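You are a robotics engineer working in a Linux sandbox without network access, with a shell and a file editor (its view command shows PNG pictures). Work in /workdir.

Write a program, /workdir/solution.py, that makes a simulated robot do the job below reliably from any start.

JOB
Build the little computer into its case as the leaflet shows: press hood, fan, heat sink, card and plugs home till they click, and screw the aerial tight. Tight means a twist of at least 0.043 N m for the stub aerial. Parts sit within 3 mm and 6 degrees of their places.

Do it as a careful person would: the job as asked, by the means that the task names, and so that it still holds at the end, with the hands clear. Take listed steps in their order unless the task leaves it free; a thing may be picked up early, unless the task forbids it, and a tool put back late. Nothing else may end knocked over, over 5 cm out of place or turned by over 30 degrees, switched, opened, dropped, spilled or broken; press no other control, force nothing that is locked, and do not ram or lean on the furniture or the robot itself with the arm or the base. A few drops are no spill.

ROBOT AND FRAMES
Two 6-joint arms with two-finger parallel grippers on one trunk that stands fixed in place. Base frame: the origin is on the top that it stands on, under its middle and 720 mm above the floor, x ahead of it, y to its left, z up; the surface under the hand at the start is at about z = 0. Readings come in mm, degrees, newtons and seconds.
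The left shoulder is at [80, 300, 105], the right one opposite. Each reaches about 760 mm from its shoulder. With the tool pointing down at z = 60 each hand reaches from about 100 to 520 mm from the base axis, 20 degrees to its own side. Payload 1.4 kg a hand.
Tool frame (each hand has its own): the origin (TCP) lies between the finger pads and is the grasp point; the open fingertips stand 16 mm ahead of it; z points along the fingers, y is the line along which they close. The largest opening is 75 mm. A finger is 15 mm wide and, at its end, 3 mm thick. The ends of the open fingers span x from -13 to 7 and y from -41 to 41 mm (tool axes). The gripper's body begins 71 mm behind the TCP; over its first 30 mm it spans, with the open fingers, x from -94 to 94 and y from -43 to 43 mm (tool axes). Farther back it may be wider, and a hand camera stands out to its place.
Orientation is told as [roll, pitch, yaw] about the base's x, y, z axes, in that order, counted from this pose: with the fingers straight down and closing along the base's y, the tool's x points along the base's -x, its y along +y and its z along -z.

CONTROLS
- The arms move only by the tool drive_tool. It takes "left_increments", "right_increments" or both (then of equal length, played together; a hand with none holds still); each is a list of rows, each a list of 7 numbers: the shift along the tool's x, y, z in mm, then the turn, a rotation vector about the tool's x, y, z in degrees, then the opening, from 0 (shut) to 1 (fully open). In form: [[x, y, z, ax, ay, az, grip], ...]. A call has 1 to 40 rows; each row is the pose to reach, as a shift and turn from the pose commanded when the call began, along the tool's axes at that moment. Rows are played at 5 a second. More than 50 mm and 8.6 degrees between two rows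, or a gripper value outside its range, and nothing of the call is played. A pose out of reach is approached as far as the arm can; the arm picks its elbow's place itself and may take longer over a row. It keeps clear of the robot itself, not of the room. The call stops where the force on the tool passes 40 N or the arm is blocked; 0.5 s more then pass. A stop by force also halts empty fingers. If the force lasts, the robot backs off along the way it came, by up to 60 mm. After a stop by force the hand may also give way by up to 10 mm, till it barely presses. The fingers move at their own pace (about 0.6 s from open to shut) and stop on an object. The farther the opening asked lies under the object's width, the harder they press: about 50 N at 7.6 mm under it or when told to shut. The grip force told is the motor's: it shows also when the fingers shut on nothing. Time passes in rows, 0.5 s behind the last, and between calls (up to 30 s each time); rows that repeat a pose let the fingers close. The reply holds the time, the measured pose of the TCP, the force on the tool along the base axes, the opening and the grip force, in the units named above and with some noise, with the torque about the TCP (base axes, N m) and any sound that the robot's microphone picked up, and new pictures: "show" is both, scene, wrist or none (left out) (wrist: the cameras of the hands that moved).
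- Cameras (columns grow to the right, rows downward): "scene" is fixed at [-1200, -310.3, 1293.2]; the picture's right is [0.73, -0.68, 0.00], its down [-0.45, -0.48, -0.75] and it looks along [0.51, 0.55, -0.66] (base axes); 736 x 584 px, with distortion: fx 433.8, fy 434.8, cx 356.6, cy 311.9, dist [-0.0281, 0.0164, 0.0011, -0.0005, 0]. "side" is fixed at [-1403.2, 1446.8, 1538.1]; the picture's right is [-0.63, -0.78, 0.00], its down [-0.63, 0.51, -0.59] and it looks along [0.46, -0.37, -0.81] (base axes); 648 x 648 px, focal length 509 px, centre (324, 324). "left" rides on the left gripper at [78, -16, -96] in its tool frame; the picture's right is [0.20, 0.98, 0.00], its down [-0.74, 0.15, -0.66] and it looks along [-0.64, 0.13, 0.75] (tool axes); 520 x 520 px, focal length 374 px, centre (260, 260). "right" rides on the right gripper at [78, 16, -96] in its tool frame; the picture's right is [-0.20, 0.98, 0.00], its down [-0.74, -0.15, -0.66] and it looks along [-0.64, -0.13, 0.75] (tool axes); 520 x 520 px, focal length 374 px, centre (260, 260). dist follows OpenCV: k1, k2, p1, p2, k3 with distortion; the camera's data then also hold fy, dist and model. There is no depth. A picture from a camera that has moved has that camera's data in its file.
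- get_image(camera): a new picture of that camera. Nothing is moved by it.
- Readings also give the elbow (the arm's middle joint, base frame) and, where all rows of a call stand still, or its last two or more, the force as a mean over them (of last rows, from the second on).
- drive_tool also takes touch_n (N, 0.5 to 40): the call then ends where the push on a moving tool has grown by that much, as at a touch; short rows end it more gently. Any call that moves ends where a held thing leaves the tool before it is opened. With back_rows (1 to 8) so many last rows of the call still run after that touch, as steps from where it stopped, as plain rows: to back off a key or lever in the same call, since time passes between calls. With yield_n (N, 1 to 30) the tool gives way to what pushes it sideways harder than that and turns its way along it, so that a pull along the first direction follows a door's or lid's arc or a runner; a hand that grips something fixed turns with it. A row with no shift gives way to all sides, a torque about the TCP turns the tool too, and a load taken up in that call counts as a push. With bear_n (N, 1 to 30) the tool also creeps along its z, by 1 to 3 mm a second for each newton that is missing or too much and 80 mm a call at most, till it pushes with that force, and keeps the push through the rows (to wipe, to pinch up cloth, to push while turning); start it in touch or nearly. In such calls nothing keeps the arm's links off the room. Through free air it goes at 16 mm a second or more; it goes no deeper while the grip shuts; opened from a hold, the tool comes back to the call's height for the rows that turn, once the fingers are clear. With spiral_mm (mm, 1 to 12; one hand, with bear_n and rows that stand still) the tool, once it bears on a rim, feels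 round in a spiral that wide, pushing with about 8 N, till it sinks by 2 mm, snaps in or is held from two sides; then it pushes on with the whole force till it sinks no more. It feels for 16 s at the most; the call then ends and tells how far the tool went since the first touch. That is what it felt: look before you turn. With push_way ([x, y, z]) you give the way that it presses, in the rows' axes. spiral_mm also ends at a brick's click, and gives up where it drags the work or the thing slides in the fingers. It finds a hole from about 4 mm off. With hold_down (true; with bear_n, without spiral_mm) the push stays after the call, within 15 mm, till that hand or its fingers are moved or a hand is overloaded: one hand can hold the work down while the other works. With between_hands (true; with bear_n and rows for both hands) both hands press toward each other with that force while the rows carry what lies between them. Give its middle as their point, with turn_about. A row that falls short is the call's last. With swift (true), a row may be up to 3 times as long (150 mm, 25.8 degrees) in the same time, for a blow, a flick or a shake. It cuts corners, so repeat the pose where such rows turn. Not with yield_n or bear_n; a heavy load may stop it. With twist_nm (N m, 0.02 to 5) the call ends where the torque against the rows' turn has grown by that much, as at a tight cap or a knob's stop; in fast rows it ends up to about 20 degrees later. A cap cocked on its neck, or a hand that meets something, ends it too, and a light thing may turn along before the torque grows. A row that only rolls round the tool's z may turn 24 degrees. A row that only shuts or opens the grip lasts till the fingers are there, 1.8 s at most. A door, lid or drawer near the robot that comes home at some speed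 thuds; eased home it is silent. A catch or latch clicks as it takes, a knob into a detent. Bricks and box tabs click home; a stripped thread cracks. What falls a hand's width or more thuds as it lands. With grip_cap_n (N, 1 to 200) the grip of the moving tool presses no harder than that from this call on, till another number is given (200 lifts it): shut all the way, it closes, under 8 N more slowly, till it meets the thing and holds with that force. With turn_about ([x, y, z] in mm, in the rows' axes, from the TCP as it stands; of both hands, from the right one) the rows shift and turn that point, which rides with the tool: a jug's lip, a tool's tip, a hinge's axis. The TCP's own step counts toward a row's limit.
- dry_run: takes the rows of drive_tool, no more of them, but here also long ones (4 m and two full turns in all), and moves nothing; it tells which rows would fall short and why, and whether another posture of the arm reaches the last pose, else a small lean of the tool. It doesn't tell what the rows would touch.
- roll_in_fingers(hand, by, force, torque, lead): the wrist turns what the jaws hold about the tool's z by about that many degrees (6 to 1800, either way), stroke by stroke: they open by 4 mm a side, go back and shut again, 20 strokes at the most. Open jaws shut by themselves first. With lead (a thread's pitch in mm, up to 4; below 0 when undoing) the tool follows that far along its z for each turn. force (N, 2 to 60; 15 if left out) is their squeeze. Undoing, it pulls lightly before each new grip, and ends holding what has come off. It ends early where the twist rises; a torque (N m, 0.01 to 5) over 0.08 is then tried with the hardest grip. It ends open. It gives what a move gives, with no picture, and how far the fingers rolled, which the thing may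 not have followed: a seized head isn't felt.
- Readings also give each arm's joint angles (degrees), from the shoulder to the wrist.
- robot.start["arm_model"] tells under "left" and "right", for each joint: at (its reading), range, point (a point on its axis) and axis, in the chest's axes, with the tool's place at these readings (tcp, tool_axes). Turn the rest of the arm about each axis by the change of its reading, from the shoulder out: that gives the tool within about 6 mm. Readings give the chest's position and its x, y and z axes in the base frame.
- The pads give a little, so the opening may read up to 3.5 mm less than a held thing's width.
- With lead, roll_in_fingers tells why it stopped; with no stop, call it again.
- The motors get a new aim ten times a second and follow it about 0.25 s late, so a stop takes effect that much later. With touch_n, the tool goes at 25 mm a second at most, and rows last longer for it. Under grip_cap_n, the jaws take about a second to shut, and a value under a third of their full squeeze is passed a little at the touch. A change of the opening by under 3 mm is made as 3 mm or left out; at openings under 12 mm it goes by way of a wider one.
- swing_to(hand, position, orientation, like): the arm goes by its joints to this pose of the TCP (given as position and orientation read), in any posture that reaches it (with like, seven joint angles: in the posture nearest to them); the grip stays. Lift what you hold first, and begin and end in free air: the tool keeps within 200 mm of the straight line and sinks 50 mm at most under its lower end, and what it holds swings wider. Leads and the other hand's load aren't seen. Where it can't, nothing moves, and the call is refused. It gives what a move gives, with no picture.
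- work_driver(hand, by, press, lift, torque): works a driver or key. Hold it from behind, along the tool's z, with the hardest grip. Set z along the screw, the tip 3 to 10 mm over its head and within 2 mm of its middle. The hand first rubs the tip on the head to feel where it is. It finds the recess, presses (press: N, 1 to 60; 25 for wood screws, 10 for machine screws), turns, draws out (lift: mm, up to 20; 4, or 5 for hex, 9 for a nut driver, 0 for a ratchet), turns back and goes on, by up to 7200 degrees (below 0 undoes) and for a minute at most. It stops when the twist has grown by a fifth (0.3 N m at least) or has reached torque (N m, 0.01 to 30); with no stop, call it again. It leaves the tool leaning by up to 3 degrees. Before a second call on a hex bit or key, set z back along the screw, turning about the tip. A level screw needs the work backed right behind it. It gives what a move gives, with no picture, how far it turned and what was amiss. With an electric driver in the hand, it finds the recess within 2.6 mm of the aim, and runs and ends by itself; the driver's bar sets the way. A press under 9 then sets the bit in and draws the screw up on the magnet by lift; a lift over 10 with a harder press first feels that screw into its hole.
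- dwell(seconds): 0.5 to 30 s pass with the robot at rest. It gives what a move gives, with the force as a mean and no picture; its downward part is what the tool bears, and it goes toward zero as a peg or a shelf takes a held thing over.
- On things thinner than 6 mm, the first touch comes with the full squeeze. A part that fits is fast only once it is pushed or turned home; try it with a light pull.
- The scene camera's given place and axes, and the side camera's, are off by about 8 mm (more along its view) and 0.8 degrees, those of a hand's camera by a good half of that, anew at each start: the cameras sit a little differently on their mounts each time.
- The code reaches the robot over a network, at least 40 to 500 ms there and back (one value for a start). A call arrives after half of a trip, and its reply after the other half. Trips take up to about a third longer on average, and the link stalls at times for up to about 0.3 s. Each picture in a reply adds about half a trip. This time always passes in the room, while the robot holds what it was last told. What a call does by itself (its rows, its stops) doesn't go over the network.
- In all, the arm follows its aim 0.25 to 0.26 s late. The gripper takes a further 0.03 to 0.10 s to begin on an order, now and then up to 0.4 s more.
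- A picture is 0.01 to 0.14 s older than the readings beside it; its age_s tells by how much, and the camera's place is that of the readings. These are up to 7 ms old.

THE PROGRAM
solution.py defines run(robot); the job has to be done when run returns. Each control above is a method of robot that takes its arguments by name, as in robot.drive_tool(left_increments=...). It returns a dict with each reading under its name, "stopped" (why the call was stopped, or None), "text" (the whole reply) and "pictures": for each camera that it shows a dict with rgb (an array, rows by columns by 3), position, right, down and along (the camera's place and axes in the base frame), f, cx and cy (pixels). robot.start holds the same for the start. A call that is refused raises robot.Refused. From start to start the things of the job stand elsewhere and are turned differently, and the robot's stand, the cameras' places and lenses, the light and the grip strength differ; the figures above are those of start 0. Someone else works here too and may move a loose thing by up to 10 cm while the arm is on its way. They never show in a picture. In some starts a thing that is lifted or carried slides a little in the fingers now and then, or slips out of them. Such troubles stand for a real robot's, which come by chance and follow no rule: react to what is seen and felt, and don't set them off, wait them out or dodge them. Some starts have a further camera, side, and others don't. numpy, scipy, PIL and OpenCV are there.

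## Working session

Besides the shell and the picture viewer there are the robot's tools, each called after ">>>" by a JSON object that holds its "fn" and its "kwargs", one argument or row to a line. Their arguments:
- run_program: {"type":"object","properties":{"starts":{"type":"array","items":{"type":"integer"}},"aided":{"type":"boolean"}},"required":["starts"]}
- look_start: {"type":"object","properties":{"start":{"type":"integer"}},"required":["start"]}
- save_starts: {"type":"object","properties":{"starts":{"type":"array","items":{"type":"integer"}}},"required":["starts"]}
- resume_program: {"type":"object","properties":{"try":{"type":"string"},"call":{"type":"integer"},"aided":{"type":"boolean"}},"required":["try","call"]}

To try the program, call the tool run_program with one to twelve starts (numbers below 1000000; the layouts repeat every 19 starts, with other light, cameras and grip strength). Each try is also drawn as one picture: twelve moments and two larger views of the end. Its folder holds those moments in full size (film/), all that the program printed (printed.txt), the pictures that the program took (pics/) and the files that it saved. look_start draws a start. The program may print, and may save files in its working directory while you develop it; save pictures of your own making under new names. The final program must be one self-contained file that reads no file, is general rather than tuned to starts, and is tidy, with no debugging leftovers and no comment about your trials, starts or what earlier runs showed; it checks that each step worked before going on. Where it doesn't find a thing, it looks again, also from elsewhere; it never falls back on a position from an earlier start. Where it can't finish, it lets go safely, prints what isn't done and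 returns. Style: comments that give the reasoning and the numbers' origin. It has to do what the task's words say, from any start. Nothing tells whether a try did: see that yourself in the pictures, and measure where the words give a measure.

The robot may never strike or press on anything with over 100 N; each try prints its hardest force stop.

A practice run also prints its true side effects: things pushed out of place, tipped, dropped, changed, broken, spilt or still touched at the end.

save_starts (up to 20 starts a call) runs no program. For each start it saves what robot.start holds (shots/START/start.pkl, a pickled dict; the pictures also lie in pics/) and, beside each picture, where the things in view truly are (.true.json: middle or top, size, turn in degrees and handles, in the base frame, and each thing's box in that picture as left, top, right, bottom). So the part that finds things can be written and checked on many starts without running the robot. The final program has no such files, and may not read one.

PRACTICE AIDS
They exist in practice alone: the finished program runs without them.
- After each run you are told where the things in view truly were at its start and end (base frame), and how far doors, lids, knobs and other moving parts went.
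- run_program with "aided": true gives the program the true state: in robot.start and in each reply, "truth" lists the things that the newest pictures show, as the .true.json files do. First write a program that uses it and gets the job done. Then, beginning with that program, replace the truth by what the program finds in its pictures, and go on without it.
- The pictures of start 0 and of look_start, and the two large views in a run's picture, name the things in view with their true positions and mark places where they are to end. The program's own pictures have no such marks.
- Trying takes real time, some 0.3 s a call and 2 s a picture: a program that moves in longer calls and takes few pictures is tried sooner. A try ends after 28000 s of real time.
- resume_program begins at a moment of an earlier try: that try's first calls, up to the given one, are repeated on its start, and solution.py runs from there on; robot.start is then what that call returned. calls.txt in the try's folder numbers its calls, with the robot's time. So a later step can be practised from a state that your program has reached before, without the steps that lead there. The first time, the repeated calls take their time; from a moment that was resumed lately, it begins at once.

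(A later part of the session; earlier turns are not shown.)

```bash
cd /workdir; ls; wc -l src/*.py dev/*.py; cat src/p0_head.py src/p1_shapes.py
```

```text
dev
pics
runs
shots
solution.py
src
start0
    91 src/p0_head.py
   227 src/p1_shapes.py
   160 src/p2_vision.py
   245 src/p3_arm.py
   181 src/p4_cell.py
    93 src/p6_job.py
    96 dev/arm0.py
    53 dev/ba.py
     3 dev/build.py
    18 dev/crops.py
    59 dev/fing.py
    57 dev/hooks.py
    20 dev/kerr.py
    36 dev/kerr2.py
    42 dev/kin.py
    28 dev/m1.py
   997 dev/main.py
    85 dev/pm.py
    20 dev/rec.py
   229 dev/shape.py
    12 dev/sheet.py
    23 dev/viz.py
  2775 total
"""Build the little computer into its case, in the leaflet's order.

The arms' readings are off by millimetres and degrees, far more than the parts' chamfers allow.
So everything is done by sight: edge models of the parts are fitted to the hand cameras' pictures,
and one Kalman filter turns these fits into the places of the parts and the errors of the arms.
A part is lined up over its place in one picture with that place, pressed home, and looked at again.
Lengths are in mm and angles in degrees throughout.
"""
import functools
import itertools
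from dataclasses import dataclass

import cv2
import numpy as np

cv2.setNumThreads(1)


class Trouble(Exception):
    """A step that did not work; the message says what was seen or felt."""


# ---------------------------------------------------------------------------------------------
# Rigid motions, as 4 x 4 matrices. A small one is also a 6-vector: shift, then rotation vector.

def pose(shift=(0, 0, 0), turn=(0, 0, 0)):
    m = np.eye(4)
    m[:3, :3] = cv2.Rodrigues(np.radians(np.array(turn, float)))[0]
    m[:3, 3] = shift
    return m


def frame(axes, origin):
    """A pose from axes (as columns) that were told with rounding."""
    u, _, v = np.linalg.svd(axes)
    m = pose(origin)
    m[:3, :3] = u @ v
    return m


def flat(x=0.0, y=0.0, z=0.0, yaw=0.0):
    return pose((x, y, z), (0, 0, yaw))


def inv(m):
    out = np.eye(4)
    out[:3, :3] = m[:3, :3].T
    out[:3, 3] = -m[:3, :3].T @ m[:3, 3]
    return out


def step(d):
    return pose(d[:3], d[3:])


def diff(a, b):
    """The 6-vector d, in the axes of a, with a @ step(d) = b."""
    m = inv(a) @ b
    return np.concatenate([m[:3, 3], np.degrees(cv2.Rodrigues(m[:3, :3])[0].ravel())])


def adjoint(m):
    """Carries a small motion from the frame m into the frame that m is given in."""
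    out = np.zeros((6, 6))
    out[:3, :3] = out[3:, 3:] = m[:3, :3]
    out[:3, 3:] = np.radians(np.cross(m[:3, 3], m[:3, :3].T).T)
    return out


def carry(m, points):
    return points @ m[:3, :3].T + m[:3, 3]


def norm(v):
    return np.linalg.norm(v, axis=-1)


def unit(v):
    return v / np.maximum(norm(v), 1e-12)[..., None]


def wrap(angle):
    return (angle + 180) % 360 - 180


def tilt_of(m):
    return np.degrees(np.arccos(np.clip(m[2, 2], -1, 1)))


DOWN = pose(turn=(0, 180, 0))  # the tool at roll, pitch and yaw 0
WIDEST = 75.0  # the opening at grip 1


# ---------------------------------------------------------------------------------------------
# Shapes: edges to look for, and convex solids that hide edges and stand in the hand's way.

CORNERS = ((1, 1), (-1, 1), (-1, -1), (1, -1))


def oblong(width, depth, radius=0.0):
    """A rectangle's outline, anticlockwise, with rounded corners if there is a radius."""
    if not radius:
        return np.multiply(CORNERS, (width / 2, depth / 2))
    arcs = np.pi / 2 * (np.arange(4)[:, None] + np.linspace(0, 1, 4))
    centres = oblong(width - 2 * radius, depth - 2 * radius)[:, None]
    return (centres + radius * np.stack([np.cos(arcs), np.sin(arcs)], -1)).reshape(-1, 2)


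def circle(diameter, sides=16, turn=0.0):
    angles = np.radians(turn + 360 * np.arange(sides) / sides)
    return diameter / 2 * np.c_[np.cos(angles), np.sin(angles)]


def level(outline, at, z):
    return np.c_[outline + at, np.full(len(outline), z)]


class Shape:
    def __init__(self):
        self.edges, self.solids = [], []

    def edge(self, start, end, face, other_face, weight=1.0):
        columns = np.broadcast_arrays(*map(np.atleast_2d, (start, end, face, other_face)))
        self.edges.append(np.c_[np.hstack(columns), np.full(len(columns[0]), weight)])

    def hull(self, rings, foot=True, solid=True, edges=True, hollow=False, weight=1.0):
        """A convex body through a stack of rings, or with hollow a hole of that form."""
        after = [np.roll(ring, -1, 0) for ring in rings]
        sides = [unit(np.cross(after[i + 1] - rings[i], rings[i + 1] - after[i])) for i in range(len(rings) - 1)]
        bottom, top = (unit(np.cross(rings[i], after[i]).sum(0)) for i in (0, -1))
        faces = [-bottom] + [-side if hollow else side for side in sides] + [top]
        if edges:
            for i in range(0 if foot else 1, len(rings)):
                self.edge(rings[i], after[i], faces[i], faces[i + 1], weight)
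        if edges and not hollow:
            for low, high, side in zip(rings, rings[1:], sides):
                self.edge(low, high, side, np.roll(side, 1, 0), weight)
        if solid and not hollow:
            points, normals = np.concatenate(rings), np.concatenate(sides + [[-bottom, top]])
            middle = (points.max(0) + points.min(0)) / 2
            self.solids.append((normals, (points @ normals.T).max(0), middle, norm(points - middle).max()))
        return self

    def loft(self, at, levels, **how):
        return self.hull([level(outline, at, z) for z, outline in levels], **how)

    def prism(self, at, outline, low, high, **how):
        return self.loft(at, [(low, outline), (high, outline)], **how)

    def turned(self, at, profile, **how):
        return self.loft(at, [(z, circle(diameter)) for z, diameter in profile], **how)

    def mark(self, at, outline, z, weight=1.0):
        """An outline that shows on a level face: print, or the mouth of a hole."""
        ring = level(outline, at, z)
        self.edge(ring, np.roll(ring, -1, 0), (0, 0, 1), (0, 0, 0), weight)
        return self

    def done(self, spacing=1.0):
        """Cuts the edges into samples."""
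        edges = np.concatenate(self.edges)
        lengths = norm(edges[:, 3:6] - edges[:, :3])
        counts = np.maximum(np.round(lengths / spacing), 1).astype(int)
        part = np.concatenate([(np.arange(n) + 0.5) / n for n in counts])
        start, end, self.face, self.other_face, weight = np.split(np.repeat(edges, counts, 0), [3, 6, 9, 12], 1)
        self.points, self.way = start + (end - start) * part[:, None], unit(end - start)
        self.length, self.weight = np.repeat(lengths / counts, counts), weight[:, 0]
        # A crease of 45 degrees or more shows by itself, a softer one only on the outline.
        self.sharp = (self.face * self.other_face).sum(1) < 0.72
        self.low, self.high = self.points.min(0), self.points.max(0)
        self.middle, self.radius = (self.low + self.high) / 2, norm(self.high - self.low) / 2
        # One sample for each 4 mm cube is enough to tell how near two shapes come.
        self.sparse = self.points[np.unique(np.round(self.points / 4), axis=0, return_index=True)[1]]
        return self

    def hides(self, eye, points, grow=-0.08):
        """Which of the points lie behind or inside a solid, seen from the eye."""
        hidden = np.zeros(len(points), bool)
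        rays = points - eye
        ranges = norm(rays)
        for normals, offsets, middle, radius in self.solids:
            along = rays @ (middle - eye) / ranges
            near = ((middle - eye) ** 2).sum() - along ** 2 < (radius + 1 + grow) ** 2
            k = np.flatnonzero(near & ~hidden & (along - radius < ranges))
            if len(k):
                rate = rays[k] @ normals.T + 1e-12
                cut = (offsets + grow - normals @ eye) / rate
                hidden[k] = np.where(rate < 0, cut, 0).max(1) < np.minimum(np.where(rate > 0, cut, 1).min(1), 1)
        return hidden

    def distance(self, points, most):
        """How near the points come to a solid (never too much), counted up to most."""
        for normals, offsets, middle, radius in self.solids:
            near = points[norm(points - middle) < radius + most]
            if len(near):
                most = min(most, (near @ normals.T - offsets).max(1).min())
        return most


def gap(a, at_a, b, at_b, most):
    """The room between two placed shapes, counted up to most."""
    b_in_a = inv(at_a) @ at_b
    if norm(carry(b_in_a, b.middle) - a.middle) > a.radius + b.radius + most:
        return most
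    return b.distance(carry(inv(b_in_a), a.sparse), a.distance(carry(b_in_a, b.sparse), most))


# The sizes below were measured in close pictures from several sides, to about 0.1 mm. Each part's
# origin is under its middle; put together, all have the base's axes, with its FRONT mark at -y.

def base_shape():
    s = Shape().prism((0, 0), oblong(149.1, 99.6, 7.4), 2.7, 10)
    s.prism((3.4, 0), oblong(57, 30), 10, 15.9, foot=False)
    for a, b in CORNERS:
        s.turned((39 * a, 23.5 * b), [(10, 7.8), (15.9, 7.8)])
        s.turned((39 * a, 23.5 * b), [(15.9, 3.9), (21.2, 3.9), (23, 1.7)], foot=False)
    for a in (1, -1):
        s.turned((53 * a, 16 * a), [(10, 6), (15.6, 6), (19, 2.6)])
        s.mark((26.3 * a, 0), np.array([[0, -45.7], [4, -35], [-4, -35]]), 10, weight=2)
    return s.done()


def board_shape():
    s = Shape().prism((0, 0), oblong(88, 56, 2.1), 0, 1.9)
    for a, b in CORNERS:
        s.mark((39 * a, 23.5 * b), circle(5), 1.9)
    s.loft((-18, -8), [(1.9, oblong(13.8, 13.8)), (4.8, oblong(13.8, 13.8)), (6, oblong(12.2, 12.2))])
    s.loft((-14, 19), [(1.9, oblong(27.9, 3.3)), (7, oblong(27.9, 3.3)), (8, oblong(27, 1.6))])
    for y in (0, -17):
        s.prism((22.05, y), oblong(16, 8.7), 1.9, 15.3)
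    s.prism((26, 18), circle(8.8, 6, 30), 1.9, 8.7)
    s.turned((26, 18), [(8.7, 5), (15.2, 5), (16.9, 3.1)], foot=False)
    s.turned((3.1, -20.9), [(1.9, 5.8), (9.6, 5.8)])
    s.prism((-39.9, 0), oblong(7.7, 9.8), 1.9, 5.4)
    s.prism((3.9, -2.1), oblong(8.2, 11.8), 1.9, 3.2, foot=False)
    return s.done()


def sink_shape():
    s = Shape().prism((0, 0), oblong(22, 22), 0, 6)
    for at in itertools.product(4.8 * np.arange(-2, 3), repeat=2):
        s.prism(at, oblong(3, 3), 6, 18, foot=False)
    return s.done()


def card_shape():
    s = Shape().prism((0, 0), oblong(33, 7.9), 0, 8).prism((0, 0), oblong(33, 2), 8, 24.8)
    for x in (-8.1, 8.1):
        s.prism((x, 0), oblong(9.9, 4.7), 11.9, 20.8)
    return s.done(0.7)


def hood_shape():
    s = Shape().prism((0, 0), oblong(117.7, 58.7, 3), 35.2, 37.8, solid=False)
    s.prism((24, 0), oblong(28, 51), 35.2, 37.8, hollow=True)
    for at, size in (((-24, 0), (68, 58.7)), ((48, 0), (20, 58.7)), ((24, 27.4), (30, 3.8)), ((24, -27.4), (30, 3.8))):
        s.prism(at, oblong(*size), 35.2, 37.8, edges=False)  # the roof round the window
    s.mark((-18, -8), circle(25, 32), 37.8)
    for a, b in CORNERS:
        s.turned((-18 + 13 * a, -8 + 13 * b), [(37.8, 2.9), (43, 2.9), (43.8, 1.4)])
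    for a in (1, -1):
        s.prism((57.2 * a, 0), oblong(3.6, 58.2), 9.5, 35.2, foot=False)
        s.prism((53.1 * a, 0), oblong(12, 58.5), 0, 9.5)
    return s.done()


def fan_shape():
    s = Shape().prism((0, 0), oblong(34, 34, 2), 0, 14.9, solid=False)
    s.prism((0, 0), oblong(34, 34, 2), 0, 13.4, edges=False)
    for a, b in CORNERS:
        s.mark((13 * a, 13 * b), circle(3.8), 14.9)
    return s.mark((0, 0), circle(21.5, 32), 14.9).mark((0, 0), circle(9.9, 24), 13.5).done()


def aerial_shape():
    s = Shape().turned((0, 0), [(0, 10.6), (8, 10.6)])
    for profile in ([(8, 10.8), (50.6, 10.8)], [(50.6, 10.8), (57, 7.8)], [(57, 7.8), (90, 6.3), (92, 4.4)]):
        s.turned((0, 0), profile, foot=False)
    return s.done()


def plug_shape(height):
    s = Shape().prism((0, 0), oblong(12, 4.5), 0, 12.4, weight=0.5)
    rounded = [(height - 2 + 2 * np.sin(a), oblong(14 + 4 * np.cos(a), 4.5 + 4 * np.cos(a), 2 * np.cos(a) + 0.05))
               for a in np.radians([0, 30, 60, 90])]
    return s.loft((0, 0), [(12.4, oblong(18, 8.5, 2))] + rounded).done()


def holder_shape():
    s = Shape().prism((0, 0), oblong(110, 80), 0, 11.8)
    for x in (-28, 28):
        s.prism((x, -20), oblong(21.7, 14.3), 11.8, 22)
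    return s.done()


@functools.lru_cache(40)
def hand_shape(opening):
    """The fingers at this opening, with their carriages and the gripper's body behind them."""
    def section(z, side):
        back = (16 - z) / 72
        inner, outer = 3.6 * back - 0.35, np.interp(-z, [-16, 11, 56], [2.84, 7.3, 25.3])
        front, rear = 4.8 + 1.24 * back, -7.8 - 62.6 * back
        ring = np.array([[front, inner, z], [front, outer, z], [rear, inner + 2, z], [rear, inner, z]])
        ring[:, 1] = side * (ring[:, 1] + opening / 2)
        return ring[::side]

    s = Shape()
    for side in (1, -1):
        s.hull([section(-11, side), section(16, side)], foot=False)
        s.hull([section(-56, side), section(-11, side)], edges=False)
        low, high = section(-50, side), section(-11, side)
        faces = unit(np.cross(np.roll(high, -1, 0) - low, high - np.roll(low, -1, 0)))
        s.edge(low, high, faces, np.roll(faces, 1, 0))
    # Weight 0: these only hide things and take up room. The body's size is the data sheet's.
    s.prism((-39, 0), oblong(110, opening + 76), -75, -54, weight=0)
    s.prism((-39, 0), oblong(110, 100), -190, -75, weight=0)
    s.prism((78, 0), oblong(40, 70), -125, -73, solid=False, weight=0)
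    return s.done(1.5)
```

```bash
cd /workdir; cat src/p2_vision.py src/p3_arm.py
```

```text
# ---------------------------------------------------------------------------------------------
# Pictures: fitting a shape's edges to those that a picture shows.

class Picture:
    FAINT = 0.06  # the contrast, as a part of the brightness for each pixel, of an edge that counts half

    def __init__(self, picture):
        self.rgb, self.focal = picture["rgb"], picture["f"]
        self.centre = np.array([picture["cx"], picture["cy"]]) - 0.5
        self.size = np.array(self.rgb.shape[1::-1])
        self.image = cv2.GaussianBlur(self.rgb.astype(np.float32) / 255, (0, 0), 0.6)
        self.gx, self.gy = (cv2.Scharr(self.image, cv2.CV_32F, *way) / 32 for way in ((1, 0), (0, 1)))
        self.light = self.image.mean(2) + 0.08
        self.maps = None

    def project(self, points):
        return self.focal * points[..., :2] / points[..., 2:] + self.centre

    def inside(self, points, margin=3):
        pixels = self.project(points)
        return (points[..., 2] > 20) & ((pixels > margin) & (pixels < self.size - 1 - margin)).all(-1)

    @staticmethod
    def sample(image, pixels, how=cv2.INTER_LINEAR):
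        pixels = pixels.astype(np.float32)
        return cv2.remap(image, pixels[..., 0], pixels[..., 1], how, borderMode=cv2.BORDER_REPLICATE)

    def visible(self, shape, at, others):
        """The edge samples in view, for a shape at this pose to the camera and the others round it."""
        eye = inv(at)[:3, 3]
        to_eye = unit(eye - shape.points)
        a, b = (to_eye * shape.face).sum(1), (to_eye * shape.other_face).sum(1)
        k = np.flatnonzero(np.where(shape.sharp, np.maximum(a, b) > 0.06, a * b < 0) & (shape.weight > 0))
        k = k[self.inside(carry(at, shape.points[k]))]
        k = k[~shape.hides(eye, shape.points[k])]
        for other, other_at, grow in others:
            back = inv(other_at)
            k = k[~other.hides(back[:3, 3], carry(back @ at, shape.points[k]), grow)]
        return k

    def lines(self, shape, at, k):
        """For these samples: place to the camera, pixel, normal in the picture, and weight in pixels."""
        points = carry(at, shape.points[k])
        pixels = self.project(points)
        along = 10 * (self.project(points + 0.1 * shape.way[k] @ at[:3, :3].T) - pixels)
        return points, pixels, unit(along)[:, ::-1] * (-1, 1), norm(along) * shape.length[k] * shape.weight[k]

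    def match(self, pixels, normals, spread):
        """How far along each normal the likeliest edge lies, and how sure it is (0 to 1)."""
        reach = np.ceil(2.2 * spread + 1)
        offsets = np.arange(-reach, reach + 0.01, 0.5)
        at = pixels[:, None] + offsets[:, None] * normals[:, None]
        gx, gy = (self.sample(g, at, cv2.INTER_CUBIC) for g in (self.gx, self.gy))
        nx, ny = normals.T[..., None, None]
        across, along = norm(gx * nx + gy * ny), norm(gy * nx - gx * ny)[:, 1:-1]
        a, b, c = across[:, :-2], across[:, 1:-1], across[:, 2:]
        peaks = offsets[1:-1] + 0.25 * np.clip((a - c) / np.minimum(a - 2 * b + c, -1e-9), -1, 1)
        contrast = np.maximum(b - 1.2 * along, 0) / self.sample(self.light, at)[:, 1:-1]
        sure = ((b >= a) & (b > c)) * contrast ** 2 / (contrast ** 2 + self.FAINT ** 2)
        merit = sure * (1 + 1.5 * np.minimum(contrast, 0.5)) * np.exp(-0.5 * (peaks / spread) ** 2)
        best = np.arange(len(merit)), merit.argmax(1)
        return peaks[best], sure[best]

    def slopes(self, points, normals, at):
        """How each sample moves along its normal, in pixels, for a small motion of the shape."""
        g = np.c_[normals, -(normals * points[:, :2]).sum(1) / points[:, 2]] * (self.focal / points[:, 2:])
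        return np.c_[g @ at[:3, :3], np.radians(np.cross(points - at[:3, 3], g) @ at[:3, :3])]

    def fit(self, shape, at, prior, cov, others, spreads=(3, 2, 1.4, 1, 1, 0.8)):
        """Pulls the shape onto the picture's edges, within ever narrower bands (pixels)."""
        stiffness = np.linalg.inv(cov)
        for i, spread in enumerate(spreads):
            if i % 3 == 0:
                k = self.visible(shape, at, others)
            if len(k) < 20:
                return NO_FIT
            points, pixels, normals, weight = self.lines(shape, at, k)
            miss, sure = self.match(pixels, normals, spread)
            slopes, pull, d = self.slopes(points, normals, at), stiffness @ diff(at, prior), np.zeros(6)
            for _ in range(3):
                # Blur ties neighbouring pixels together: three of them count as one measurement.
                w = sure * weight / 3 / ((spread / 2) ** 2 + (miss - slopes @ d) ** 2)
                info = slopes.T @ (slopes * w[:, None])
                d = np.linalg.solve(info + stiffness, slopes.T @ (w * miss) + pull)
            at = at @ step(d)
        miss = miss - slopes @ d
        score = np.average(sure * np.exp(-0.5 * (miss / 0.7) ** 2), weights=weight)
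        return Fit(at, float(score), float(weight.sum()), info, slopes.T @ (w * miss))

    def edge_maps(self):
        """For each of 12 directions, how much nearer an edge of it lies than is usual thereabouts."""
        if self.maps is None:
            xx, xy, yy = ((a * b).sum(2) for a, b in ((self.gx, self.gx), (self.gx, self.gy), (self.gy, self.gy)))
            power = np.hypot(xx - yy, 2 * xy)
            sure = power / (power + (1.3 * self.FAINT * self.light) ** 2)
            heading = np.arctan2(2 * xy, xx - yy)
            self.maps = []
            for angle in np.arange(12) * np.pi / 6:
                m = sure * np.maximum(3 * np.cos(heading - np.float32(angle)) - 2, 0)
                m = cv2.GaussianBlur(cv2.dilate(m, np.ones((2, 2))), (0, 0), 1.0)
                self.maps.append(m - 0.7 * cv2.blur(m, (15, 15)))
        return self.maps

    def slide(self, shape, at, cov, k, reach, samples=150):
        """The best match of the edge samples k within reach pixels, and the likeliest pose that gives it."""
        k = k[self.inside(carry(at, shape.points[k]))]
        if len(k) < 20:
            return 0.0, at
        points, pixels, normals, weight = self.lines(shape, at, k)
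        picks = np.searchsorted(np.cumsum(weight), (np.arange(samples) + 0.5) / samples * weight.sum())
        ways = np.round(np.arctan2(normals[picks, 1], normals[picks, 0]) * 12 / np.pi).astype(int) % 12
        maps, votes = self.edge_maps(), np.zeros((2 * reach + 1, 2 * reach + 1), np.float32)
        for (u, v), way in zip(np.round(pixels[picks] + 0.5).astype(int), ways):
            top, left = max(reach - v, 0), max(reach - u, 0)
            patch = maps[way][v - reach + top:v + reach + 1, u - reach + left:u + reach + 1]
            votes[top:top + patch.shape[0], left:left + patch.shape[1]] += patch
        shift = np.array(np.unravel_index(votes.argmax(), votes.shape))[::-1] - reach
        middle = carry(inv(at), points[picks].mean(0))
        goal = self.project(carry(at, middle)) + shift
        for _ in range(3):
            point = carry(at, middle)
            slopes = self.slopes(np.array([point, point]), np.eye(2), at)
            at = at @ step(cov @ slopes.T @ np.linalg.solve(slopes @ cov @ slopes.T, goal - self.project(point)))
        return float(votes.max()) / samples, at

    def search(self, shape, at, cov, others, keep=3):
        """Fits a shape that may be further off than fit reaches: up to 2.5 deviations of cov."""
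        points = carry(at, shape.sparse)
        points = points[self.inside(points)]
        if len(points) < 5:
            return NO_FIT
        root = np.linalg.cholesky(cov)
        moves = np.stack([self.slopes(points, np.tile(way, (len(points), 1)), at) @ root for way in np.eye(2)], 1)
        reach = int(np.clip(3 * np.linalg.norm(moves.mean(0), 2), 4, 70))
        # Sliding covers any shift in the picture. What is left over (mostly turn and size) is
        # tried in steps of 2.5 pixels or more, along the two ways in which it is largest.
        _, sizes, ways = np.linalg.svd((moves - moves.mean(0)).reshape(-1, 6) / np.sqrt(len(points)), False)
        counts = np.minimum(np.floor(sizes[:2] + 0.2), (5, 2))
        strides = 2.5 / np.maximum(counts + 0.5, 1)
        k = self.visible(shape, at, others)
        slid = [self.slide(shape, at @ step(root @ ((mix * strides) @ ways[:2])), cov, k, reach)
                for mix in itertools.product(*(np.arange(-n, n + 1) for n in counts))]
        slid.sort(key=lambda found: -found[0])
        widest = max(3.0, 2.5 * sizes[2], *(strides * sizes[:2]))
        spreads = np.geomspace(widest, 0.8, 4 + round(3 * np.log(widest)))
        return max((self.fit(shape, start, at, cov, others, spreads) for _, start in slid[:keep]), key=lambda fit: fit.score)


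@dataclass
class Fit:
    at: np.ndarray    # the shape's pose to the camera
    score: float      # the part of its visible edges that the picture bears out
    pixels: float     # the length of these edges
    info: np.ndarray  # what the picture alone tells of the pose (inverse covariance) ...
    pull: np.ndarray  # ... and where it would move it (times info)


NO_FIT = Fit(np.eye(4), 0.0, 0.0, np.zeros((6, 6)), np.zeros(6))


# ---------------------------------------------------------------------------------------------
# An arm as its motors read it.

class Arm:
    JOINTS = [0, 1, 3, 4, 5, 6]  # the third of the seven that are listed does not move
    # Friction stops each joint this far short of its aim. The amount repeats well, so a joint
    # that always arrives from the same side, aimed that much beyond, lands within 0.1 degrees.
    LAG = np.array([0.38, 0.95, 0.75, 0.58, 0.75, 0.6])
    # The sides to arrive from: those of a hand that sinks; the first and fifth cancel sideways.
    ARRIVE = np.array([1, 1, 1, -1, 1, 1])
    RUN_UP = np.array([0.7, 1.1, 1.1, 1.1, 1.0, 0.9])  # longer than a joint's jerk as it breaks loose

    def __init__(self, robot, side):
        self.robot, self.side = robot, side
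        model, chest = robot.start["arm_model"][side], robot.start["chest position"]
        self.zero = np.array(model["at"])[self.JOINTS]
        self.points = np.array(model["point"])[self.JOINTS] + chest
        self.axes = unit(np.array(model["axis"])[self.JOINTS])
        self.limits = np.array(model["range"], float)[self.JOINTS].T
        # Leaning back further or folding tighter, the arm would meet its own stand.
        self.limits[0, 1], self.limits[1, 2] = -38, 148
        self.tool_at_zero = frame(np.transpose(model["tool_axes"]), np.add(model["tcp"], chest))
        self.read(robot.start)
        self.aim, self.grip = self.tool, self.opening / WIDEST

    def chain(self, joints):
        """The tool's pose, and a point and the axis of each joint."""
        m, points, axes = np.eye(4), [], []
        for point, axis, angle in zip(self.points, self.axes, joints - self.zero):
            points.append(carry(m, point))
            axes.append(m[:3, :3] @ axis)
            link = pose(turn=axis * angle)
            link[:3, 3] = point - link[:3, :3] @ point
            m = m @ link
        return m @ self.tool_at_zero, np.array(points), np.array(axes)

    def forward(self, joints):
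        return self.chain(joints)[0]

    def solve(self, goal, seed=None, margin=None):
        """Joint angles for a pose, or None. With a margin they keep so far inside their
        limits, and the tool leans as much as that needs."""
        if seed is None:
            reach = goal[:2, 3] - self.points[0, :2]
            bearing, yaw = np.degrees(np.arctan2([reach[1], -goal[0, 1]], [reach[0], goal[1, 1]]))
            seed = np.array([bearing, 0, 0, 0, 0, wrap(bearing - yaw)]) * self.axes[0, 2] + (0, 20, 90, 70, 90, 0)
        joints, weights = np.array(seed, float), np.array([1, 1, 1, 0.5, 0.5, 0.5])
        for _ in range(25):
            tool, points, axes = self.chain(joints)
            error = weights * (np.kron(np.eye(2), tool[:3, :3]) @ diff(tool, goal))
            slopes = weights[:, None] * np.c_[np.radians(np.cross(axes, tool[:3, 3] - points)), axes].T
            move = np.linalg.solve(slopes.T @ slopes + 0.002 * np.eye(6), slopes.T @ error)
            move *= 25 / max(np.abs(move).max(), 25)
            if margin is not None:
                allowed = np.clip(joints + move, self.limits[0] + margin, self.limits[1] - margin) - joints
                held = 1e4 * (np.abs(allowed - move) > 1e-6)
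                move = np.linalg.solve(slopes.T @ slopes + np.diag(0.002 + held), slopes.T @ error + held * allowed)
                move *= 25 / max(np.abs(move).max(), 25)
            joints += move
            if np.abs(move).max() < 0.01:
                return joints if norm(error[:3]) < (0.1 if margin is None else 5) else None
        return None

    def slack(self, joints):
        """How far the joints stay from their limits, their lag allowed for."""
        return -np.inf if joints is None else (np.minimum(joints - self.limits[0], self.limits[1] - joints) - self.LAG).min()

    def read(self, reply):
        self.reply = reply
        roll, pitch, yaw = reply[self.side + "_orientation"]
        turned = flat(yaw=yaw) @ pose(turn=(0, pitch, 0)) @ pose(turn=(roll, 0, 0))
        self.tool = pose(reply[self.side + "_position"]) @ turned @ DOWN
        listed = np.array(reply[self.side + "_joint angles"])[self.JOINTS]
        solved = self.solve(self.tool, listed)  # the pose is told more finely than the angles
        self.joints = listed if solved is None else solved
        self.opening = reply[self.side + "_opening"]

    def aimed(self):
        joints = self.solve(self.aim, self.joints)
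        return self.joints if joints is None else joints

    def drive(self, poses, grip=None, **options):
        """Plays the poses as rows; tells whether all were played. Rows count from the pose last
        commanded, which is not told, so it is kept in aim, and guessed anew after any stop."""
        self.grip = self.grip if grip is None else float(np.clip(grip, 0, 1))
        show = options.pop("show", "none")
        for first in range(0, len(poses), 40):
            part = poses[first:first + 40]
            rows = [diff(self.aim, goal).tolist() + [self.grip] for goal in part]
            options["show"] = show if first + 40 >= len(poses) else "none"
            self.read(self.robot.drive_tool(**{self.side + "_increments": rows}, **options))
            if self.reply["stopped"] or "out of reach" in self.reply["text"]:
                self.aim = self.tool
                return False
            self.aim = part[-1]
        return True

    def between(self, start, end, stride):
        """Evenly spaced joint angles from start to end, that move the tool by at most stride mm
        and 8.2 degrees each (a row may have 50 and 8.6)."""
        count = 1
        while True:
            way = np.linspace(start, end, count + 1)
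            tools = [self.forward(joints) for joints in way]
            steps = np.array([diff(a, b) for a, b in zip(tools, tools[1:])])
            excess = max(norm(steps[:, :3]).max() / stride, norm(steps[:, 3:]).max() / 8.2)
            if excess <= 1:
                return list(way[1:])
            count = max(count + 1, int(count * excess))

    def follow(self, way, **options):
        """Plays joint angles through free air. Where the joints end, less the lag that their
        last motion leaves, shows what was really commanded: aim is corrected by most of that."""
        expected = self.joints
        for joints in way:
            expected = np.clip(expected, joints - self.LAG, joints + self.LAG)
        if not self.drive([self.forward(joints) for joints in way], **options):
            return False
        self.aim = self.forward(way[-1] + 0.8 * (self.joints - expected))
        return True

    def run_up(self, joints):
        return joints - self.ARRIVE * (self.LAG + self.RUN_UP)

    def landing(self, joints):
        """The rows that take the arm from its run-up to these joint angles."""
        return [self.run_up(joints)] * 2 + [joints + self.ARRIVE * (self.LAG - left * self.RUN_UP) for left in (0.85, 0.4, 0, 0)]


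# ---------------------------------------------------------------------------------------------
# What is known: a tree of frames with one covariance over all of them (an error-state Kalman
# filter). A part hangs from the table, a hand or another part; a camera from its hand.

class Belief:
    # What a joint's gear gives under the hand's weight, in degrees for each mm of its lever.
    SAG = np.array([0, 0.0009, 0.0009, 0.006, 0.006, 0])
    BIAS = np.array([1.2, 1.2, 1.2, 1.5, 1.5, 2.5])  # the readings' lasting errors
    STRAY = np.array([0.12, 0.12, 0.12, 0.2, 0.2, 0.2])  # and those that change with the posture

    def __init__(self, arms):
        self.arms, self.slots, self.cov = arms, {}, np.zeros((0, 0))
        self.parent, self.local, self.errors, self.posture = {}, {}, {}, {}
        for side, arm in arms.items():
            self.put(side + " foot", "table", pose(arm.points[0]), (4, 4, 2, 0.5, 0.5, 0.5))
            camera = arm.robot.start["pictures"][side]
            mount = inv(arm.tool) @ frame(np.c_[camera["right"], camera["down"], camera["along"]], camera["position"])
            self.put(side + " eye", side, mount, (2.5, 2.5, 5.5, 0.35, 0.35, 0.35))
            for kind, spread in (("bias", self.BIAS), ("stray", self.STRAY)):
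                self.renew((side, kind), spread)
                self.errors[side, kind] = np.zeros(6)
            self.posture[side] = arm.joints

    def renew(self, key, spread):
        if key not in self.slots:
            self.slots[key] = slice(len(self.cov), len(self.cov) + 6)
            self.cov = np.pad(self.cov, (0, 6))
        self.cov[self.slots[key]] = self.cov[:, self.slots[key]] = 0
        self.loosen(key, spread)

    def loosen(self, key, spread):
        """Adds doubt: six standard deviations, or a covariance."""
        self.cov[self.slots[key], self.slots[key]] += np.diag(np.square(spread)) if np.ndim(spread) == 1 else spread

    def put(self, name, parent, local, spread):
        self.parent[name], self.local[name] = parent, local
        self.renew(name, spread)

    def attach(self, name, parent):
        """Hangs a frame from another parent, where it is."""
        local, slopes = self.relative(parent, name)
        change = np.eye(len(self.cov))
        change[self.slots[name]] = slopes
        self.parent[name], self.local[name], self.cov = parent, local, change @ self.cov @ change.T

    def offsets(self, side, joints):
        tool, points, axes = self.arms[side].chain(joints)
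        levers = (np.cross(carry(tool, np.array([-35, 0, -100])) - points, (0, 0, -1)) * axes).sum(1)
        return self.errors[side, "bias"] + self.errors[side, "stray"] + self.SAG * levers

    def stand(self, side):
        return self.local[side + " foot"] @ pose(-self.arms[side].points[0])

    def tool_at(self, side, joints):
        """Where the tool truly is when the joints read so."""
        return self.stand(side) @ self.arms[side].forward(joints + self.offsets(side, joints))

    def joints_for(self, side, goal, seed=None, margin=None):
        """What the joints must read for the tool to be truly at the goal, or None."""
        arm, goal = self.arms[side], inv(self.stand(side)) @ goal
        joints = arm.solve(goal, seed)
        if margin is None:
            return None if joints is None else joints - self.offsets(side, joints)
        near = seed if joints is None else joints
        return arm.solve(goal @ inv(arm.forward(near + self.offsets(side, near))) @ arm.forward(near), seed, margin)

    def where(self, name):
        if name == "table":
            return np.eye(4)
        if name in self.arms:
            return self.tool_at(name, self.arms[name].joints)
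        return self.where(self.parent[name]) @ self.local[name]

    def slopes(self, name):
        """How the frame moves, in the table's axes, with each number of the state."""
        if name == "table":
            return np.zeros((6, len(self.cov)))
        if name in self.arms:
            out, (_, points, axes) = self.slopes(name + " foot"), self.arms[name].chain(self.arms[name].joints)
            out[:, self.slots[name, "bias"]] = out[:, self.slots[name, "stray"]] = np.c_[np.radians(np.cross(points, axes)), axes].T
        else:
            out = self.slopes(self.parent[name])
            out[:, self.slots[name]] = adjoint(self.where(name))
        return out

    def relative(self, a, b):
        """The pose of b in a, and how it moves with the state."""
        at = self.where(b)
        return inv(self.where(a)) @ at, adjoint(inv(at)) @ (self.slopes(b) - self.slopes(a))

    def moved(self, side):
        """The passing errors fade over some 40 degrees of motion, and new ones come."""
        joints, key = self.arms[side].joints, (side, "stray")
        kept = np.exp(-norm(joints - self.posture[side]) / 40 - 0.02)
        self.errors[key] *= kept
        self.cov[self.slots[key]] *= kept
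        self.cov[:, self.slots[key]] *= kept
        self.loosen(key, self.STRAY * np.sqrt(1 - kept ** 2))
        self.posture[side] = joints

    def learn(self, eye, name, fit, floor):
        """Takes in a fit. No fit is better than the shape's sizes are: floor is its least error."""
        at, slopes = self.relative(eye, name)
        soften = np.linalg.inv(np.eye(6) + fit.info * np.square(floor))
        info, evidence = soften @ fit.info, soften @ (fit.info @ diff(at, fit.at) + fit.pull)
        gain = self.cov @ slopes.T @ np.linalg.inv(np.eye(6) + info @ slopes @ self.cov @ slopes.T)
        change = gain @ evidence
        self.cov -= gain @ info @ slopes @ self.cov
        self.cov = (self.cov + self.cov.T) / 2
        for key, slot in self.slots.items():
            if key in self.local:
                self.local[key] = self.local[key] @ step(change[slot])
            else:
                self.errors[key] += change[slot]
```

```bash
cd /workdir; cat src/p4_cell.py src/p6_job.py
```

```text
# ---------------------------------------------------------------------------------------------
# The parts, in the leaflet's order.

@dataclass
class Part:
    name: str
    shape: Shape
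    host: str = None      # what it goes onto ...
    seat: tuple = None    # ... and where, in the host's frame
    turns: tuple = (0,)   # the yaws in which it fits there
    lead: float = 0.0     # how far over its seat it first meets its pins, socket or stud
    shaft: float = 0.0    # from how far over its seat it has to come straight down
    holds: tuple = ()     # x, y, height of the fingertips, yaw of the closing line from y, width


QUARTERS = (0, 90, 180, 270)
PARTS = {part.name: part for part in (
    Part("base", base_shape()),
    Part("holder", holder_shape()),
    # The board lies too flat to take by its edges: its two USB sockets make a handle.
    Part("board", board_shape(), "base", (0, 0, 15.9), (0,), 7.1, 15, ((22, -8.5, 5, 0, 25.7), (22, -8.5, 5.5, 90, 16))),
    Part("heat sink", sink_shape(), "board", (-18, -8, 1.9), QUARTERS, 4.1, 18, ((0, 0, 5, 0, 22), (0, 0, 5, 90, 22))),
    Part("card", card_shape(), "board", (-14, 19, 1.9), (0, 180), 6.1, 22, ((0, 0, 12, 0, 4.7), (0, 0, 10, 90, 33))),
    Part("hood", hood_shape(), "base", (0, 0, 10), (0,), 9, 36, ((0, 0, 24, 0, 58.7),)),
    Part("fan", fan_shape(), "hood", (-18, -8, 37.8), QUARTERS, 6, 15, ((0, 0, 4, 0, 34), (0, 0, 4, 90, 34))),
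    Part("aerial", aerial_shape(), "board", (26, 18, 8.7), tuple(range(0, 360, 20)), 8.2, 27,
         tuple((0, 0, 41, yaw, 10.8) for yaw in range(0, 180, 20))),
    Part("receiver", plug_shape(49.3), "board", (22.05, 0, 2.9), (0,), 12.4, 30, ((0, 0, 33, 90, 18),)),
    Part("stick", plug_shape(57.3), "board", (22.05, -17, 2.9), (0,), 12.4, 30, ((0, 0, 41, 90, 18),)),
)}
IN_HOLDER = {"aerial": (30.2, 20, 11.8), "receiver": (28, -20, 12), "stick": (-28, -20, 12)}
TIPS = np.array([-1.5, 0, 16])  # the middle of the fingers' ends, in the tool's frame
MAST = Shape().turned((-20, 0), [(0, 130), (700, 130)]).done(8)  # the robot's own trunk


# ---------------------------------------------------------------------------------------------
# The robot at its table: seeing, and getting about.

class Cell:
    GOOD = 0.45            # the least score of a true fit; false ones of small shapes reach 0.4
    OVERHEAD = 80          # the things about that are not modelled are lower than this
    LYING = (25, 25, 0.3, 0.2, 0.2, 15)  # how far off a thing on the table is looked for
    SLIPPING = (3, 0.4, 3, 1, 6, 1)      # and one in the fingers, in the tool's axes

    def __init__(self, robot):
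        self.robot = robot
        self.arms = {side: Arm(robot, side) for side in ("left", "right")}
        self.belief = Belief(self.arms)
        self.held = {side: None for side in self.arms}
        self.seated = set()

    def known(self):
        return [name for name in PARTS if name in self.belief.parent]

    def picture(self, side):
        """The picture that came with the arm's last move, or else a new one."""
        arm = self.arms[side]
        if side not in arm.reply["pictures"]:
            arm.reply["pictures"] = self.robot.get_image(camera=side)["pictures"]
        self.belief.moved(side)
        return Picture(arm.reply["pictures"][side])

    def hiders(self, side, but):
        """What may hide a shape from this camera, each grown by the doubt about its place."""
        to_eye = inv(self.belief.where(side + " eye"))
        things = [(PARTS[name].shape, to_eye @ self.belief.where(name), 0.3) for name in self.known() if name != but]
        return things + [(hand_shape(round(self.arms[side].opening)), to_eye @ self.belief.where(side), 1.0)]

    def see_fingers(self, side, picture):
        """The open fingers show how the camera sits on its hand."""
        at, slopes = self.belief.relative(side + " eye", side)
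        fit = picture.search(hand_shape(self.arms[side].opening), at, slopes @ self.belief.cov @ slopes.T, [])
        if fit.score > 0.5:
            self.belief.learn(side + " eye", side, fit, (0.3, 0.3, 0.3, 0.5, 0.5, 0.5))
        return fit.score > 0.5

    def play_of(self, name):
        """How the part may have got away from where it is believed to be, as a covariance."""
        parent = self.belief.parent[name]
        if parent in self.arms:
            to_part = adjoint(inv(self.belief.local[name]))
            return to_part @ np.diag(np.square(self.SLIPPING)) @ to_part.T
        return np.diag(np.square((6, 6, 0.1, 0.05, 0.05, 4) if parent == "table" else (1, 1, 2, 1.5, 1.5, 2)))

    def see(self, side, picture, name):
        """Measures a part in the picture; tells whether it was there."""
        belief, shape, eye = self.belief, PARTS[name].shape, side + " eye"
        at, slopes = belief.relative(eye, name)
        cov, others = slopes @ belief.cov @ slopes.T, self.hiders(side, name)
        fit = picture.search(shape, at, cov, others, keep=2)
        if fit.score < 0.75:
            wide = picture.search(shape, at, cov + self.play_of(name), others)
            if wide.score > max(fit.score + 0.05, self.GOOD):
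                belief.loosen(name, self.play_of(name))
                fit = wide
        self.last = name, fit, others, at
        if fit.score < self.GOOD or fit.pixels < 80:
            return False
        belief.learn(eye, name, fit, (0.12, 0.12, 0.15, 0.12, 0.12, 0.1))
        return True

    def look(self, side, *names):
        """Measures the parts in a new picture; returns those that were not seen."""
        picture = self.picture(side)
        return [name for name in names if not self.see(side, picture, name)]

    def obstacles(self, side, but=()):
        things = [(PARTS[name].shape, self.belief.where(name)) for name in self.known()
                  if name not in but and self.belief.parent[name] != side]
        other = "left" if side == "right" else "right"
        return things + [(MAST, np.eye(4)), (hand_shape(75), self.belief.where(other))]

    def is_free(self, side, way, floor, margin):
        """Whether the hand and its load keep over the floor, and clear of all, at these joint angles."""
        moving = [(hand_shape(round(self.arms[side].opening)), np.eye(4))]
        if self.held[side]:
            moving.append((PARTS[self.held[side]].shape, self.belief.local[self.held[side]]))
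        things = self.obstacles(side)
        for joints in way:
            tool = self.belief.tool_at(side, joints)
            for shape, local in moving:
                at = tool @ local
                if carry(at, shape.sparse)[:, 2].min() < floor:
                    return False
                if any(gap(shape, at, other, other_at, margin) < margin for other, other_at in things):
                    return False
        return True

    def climb(self, side, joints, height):
        """Joint angles straight up from these, until the tool is at this height. Far out, the
        wrist's range ends, and the tool leans."""
        way, tool = [joints], self.belief.tool_at(side, joints)
        rise = height - tool[2, 3]
        for up in np.linspace(0, rise, int(np.ceil(rise / 25)) + 1)[1:] if rise > 1 else ():
            joints = self.belief.joints_for(side, flat(z=up) @ tool, joints, margin=3)
            if joints is None:
                break
            way.append(joints)
        return way

    def route(self, side, start, end):
        """A way from start to end: straight up, across at the least height that is free, straight down."""
        arm = self.arms[side]
        far = norm(arm.forward(start)[:2, 3] - arm.forward(end)[:2, 3]) > 40
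        for height in range(100 if far else 40, 280, 20):
            up, down = self.climb(side, start, height), self.climb(side, end, height)[::-1]
            middle = (up[-1] + down[0]) / 2
            for bend in (None, (0, -15, 8, 0, 0, 0), (0, 12, -16, 0, 0, 0)):  # straight, drawn in, or further out
                stops = [up[-1], down[0]] if bend is None else [up[-1], middle + bend, down[0]]
                across = [up[-1]] + [q for a, b in zip(stops, stops[1:]) for q in arm.between(a, b, 25)]
                if (bend is None or arm.slack(stops[1]) > 0) and self.is_free(side, across, self.OVERHEAD if far else 10, 12):
                    # The arm runs 0.25 s behind and would cut the corners: it waits a row at each.
                    return up + ([up[-1]] if len(up) > 1 else []) + stops[1:] + ([down[0]] if len(down) > 1 else []) + down[1:]
        raise Trouble(f"no free way for the {side} arm")

    def play(self, side, stops, last=(), **options):
        """Moves through the stops, then plays the rows last."""
        arm = self.arms[side]
        way = [q for a, b in zip([arm.aimed()] + stops, stops) for q in arm.between(a, b, 45)]
        if not arm.follow(way + list(last), **options):
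            raise Trouble(f"the {side} arm was stopped: {arm.reply['stopped'] or 'out of reach'}")

    def reach(self, side, goal):
        joints = self.belief.joints_for(side, goal)
        if self.arms[side].slack(joints) < 0:
            raise Trouble(f"the {side} arm cannot reach {goal[:3, 3].round()}")
        return joints

    def travel(self, side, joints, **options):
        arm = self.arms[side]
        self.play(side, self.route(side, arm.joints, joints)[1:], [joints], **options)

    def land(self, side, goal, **options):
        """A short, exact move."""
        arm, joints = self.arms[side], self.reach(side, goal)
        run_up = np.clip(arm.run_up(joints), arm.limits[0] + 2, arm.limits[1] - 2)
        rise = self.belief.where(side)[2, 3] - self.belief.tool_at(side, run_up)[2, 3]
        stops = self.climb(side, joints, goal[2, 3] + rise)[:0:-1] if rise > 15 else []
        self.play(side, stops + [run_up], np.clip(arm.landing(joints), arm.limits[0] + 2, arm.limits[1] - 2)[1:], **options)


# ---------------------------------------------------------------------------------------------
# The job.

@dataclass
class Plan:
    side: str
    grasp: np.ndarray  # the tool in the part's frame
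    width: float
    turn: float        # the part's yaw on its host
    merit: float


class Job(Cell):
    PARKED = np.array([-15, -10, 104, 80, 90, 0])
    SPARE = 14  # how much wider than a part the fingers open to take it

    def seat_of(self, part, turn):
        return self.belief.where(part.host) @ flat(*part.seat, turn)

    def grasps(self, part):
        for (x, y, z, yaw, width), flip, lean in itertools.product(part.holds, (0, 180), (0, 10, -10, 20, -20)):
            if not (lean and part.name == "aerial"):
                # A leaning finger's end dips by half its width times the sine.
                tips = flat(x, y, z + 6.3 * abs(np.sin(np.radians(lean))), yaw + flip)
                yield tips @ DOWN @ pose(turn=(0, lean, 0)) @ pose(-TIPS), width, lean

    def ease(self, side, part, tool, width, rise):
        """How well the hand stands at this pose and rise over it: the least of its joints' slack
        (degrees) and of twice the room round its fingers (mm), up to 12."""
        arm, least = self.arms[side], 12.0
        for up in (0, rise):
            least = min(least, arm.slack(self.belief.joints_for(side, flat(z=up) @ tool)) - 1.5)
            if least < 0:
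                return least
        hand = hand_shape(min(round(width + 6), 75))
        return min(least, 2 * min(gap(hand, tool, other, at, 8) for other, at in self.obstacles(side, [part.name])) - 1)

    def plans(self, part):
        found = []
        for side in self.arms:
            for grasp, width, lean in self.grasps(part):
                at_pick = self.ease(side, part, self.belief.where(part.name) @ grasp, width, 20)
                for turn in part.turns if at_pick > 0 else ():
                    at_seat = self.ease(side, part, self.seat_of(part, turn) @ grasp, width, part.shaft)
                    if at_seat > 0:
                        found.append(Plan(side, grasp, width, turn, min(at_pick, 6) + at_seat - 0.4 * abs(lean)))
        return sorted(found, key=lambda plan: -plan.merit)

    def park(self, side):
        if np.abs(self.arms[side].joints - self.PARKED).max() > 5:
            self.travel(side, self.PARKED)

    def over(self, side, goal, height, **options):
        """Travels to a place over the goal, with the tool at about this height."""
        self.park("left" if side == "right" else "right")
        self.travel(side, self.climb(side, self.reach(side, goal), height)[-1], **options)

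    def pick(self, part, plan):
        side, arm, belief = plan.side, self.arms[plan.side], self.belief
        around = [name for name in ("holder",) if belief.parent[part.name] == name]
        goal = belief.where(part.name) @ plan.grasp
        self.over(side, goal, max(100, goal[2, 3] + 50), grip=(plan.width + self.SPARE) / WIDEST, show="wrist")
        for _ in range(4):
            if part.name in self.look(side, *around, part.name):
                raise Trouble(f"the {part.name} is not where it was")
            goal = belief.where(part.name) @ plan.grasp
            error = diff(goal, belief.where(side))
            if norm(error[:3]) < 1.8 and norm(error[3:]) < 1.5:
                break
            self.land(side, goal, show="wrist")
        arm.drive([arm.aim] * 2, grip=0, show="wrist")
        if not plan.width - 5 < arm.opening < plan.width + 2:
            raise Trouble(f"the fingers shut to {arm.opening} mm on the {part.name}")
        belief.attach(part.name, side)
        belief.loosen(part.name, self.play_of(part.name) / 16)
        self.held[side] = part.name
        self.look(side, part.name)

    def line_up(self, part, plan, height):
        """Brings the held part to hang this far over its seat; returns how far off it stays."""
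        side, belief = plan.side, self.belief
        hosts = ["base"] + [part.host] * (part.host != "base")
        for _ in range(6):
            missing = self.look(side, *hosts, part.name)
            goal = flat(z=height) @ self.seat_of(part, plan.turn)
            error = diff(goal, belief.where(part.name))
            print("  line up", part.name, error.round(2), missing)
            if norm(error[:2]) < 0.6 and abs(error[2]) < 1.5 and norm(error[3:]) < 0.8:
                break
            self.land(side, goal @ inv(belief.local[part.name]), show="wrist")
        return error
```

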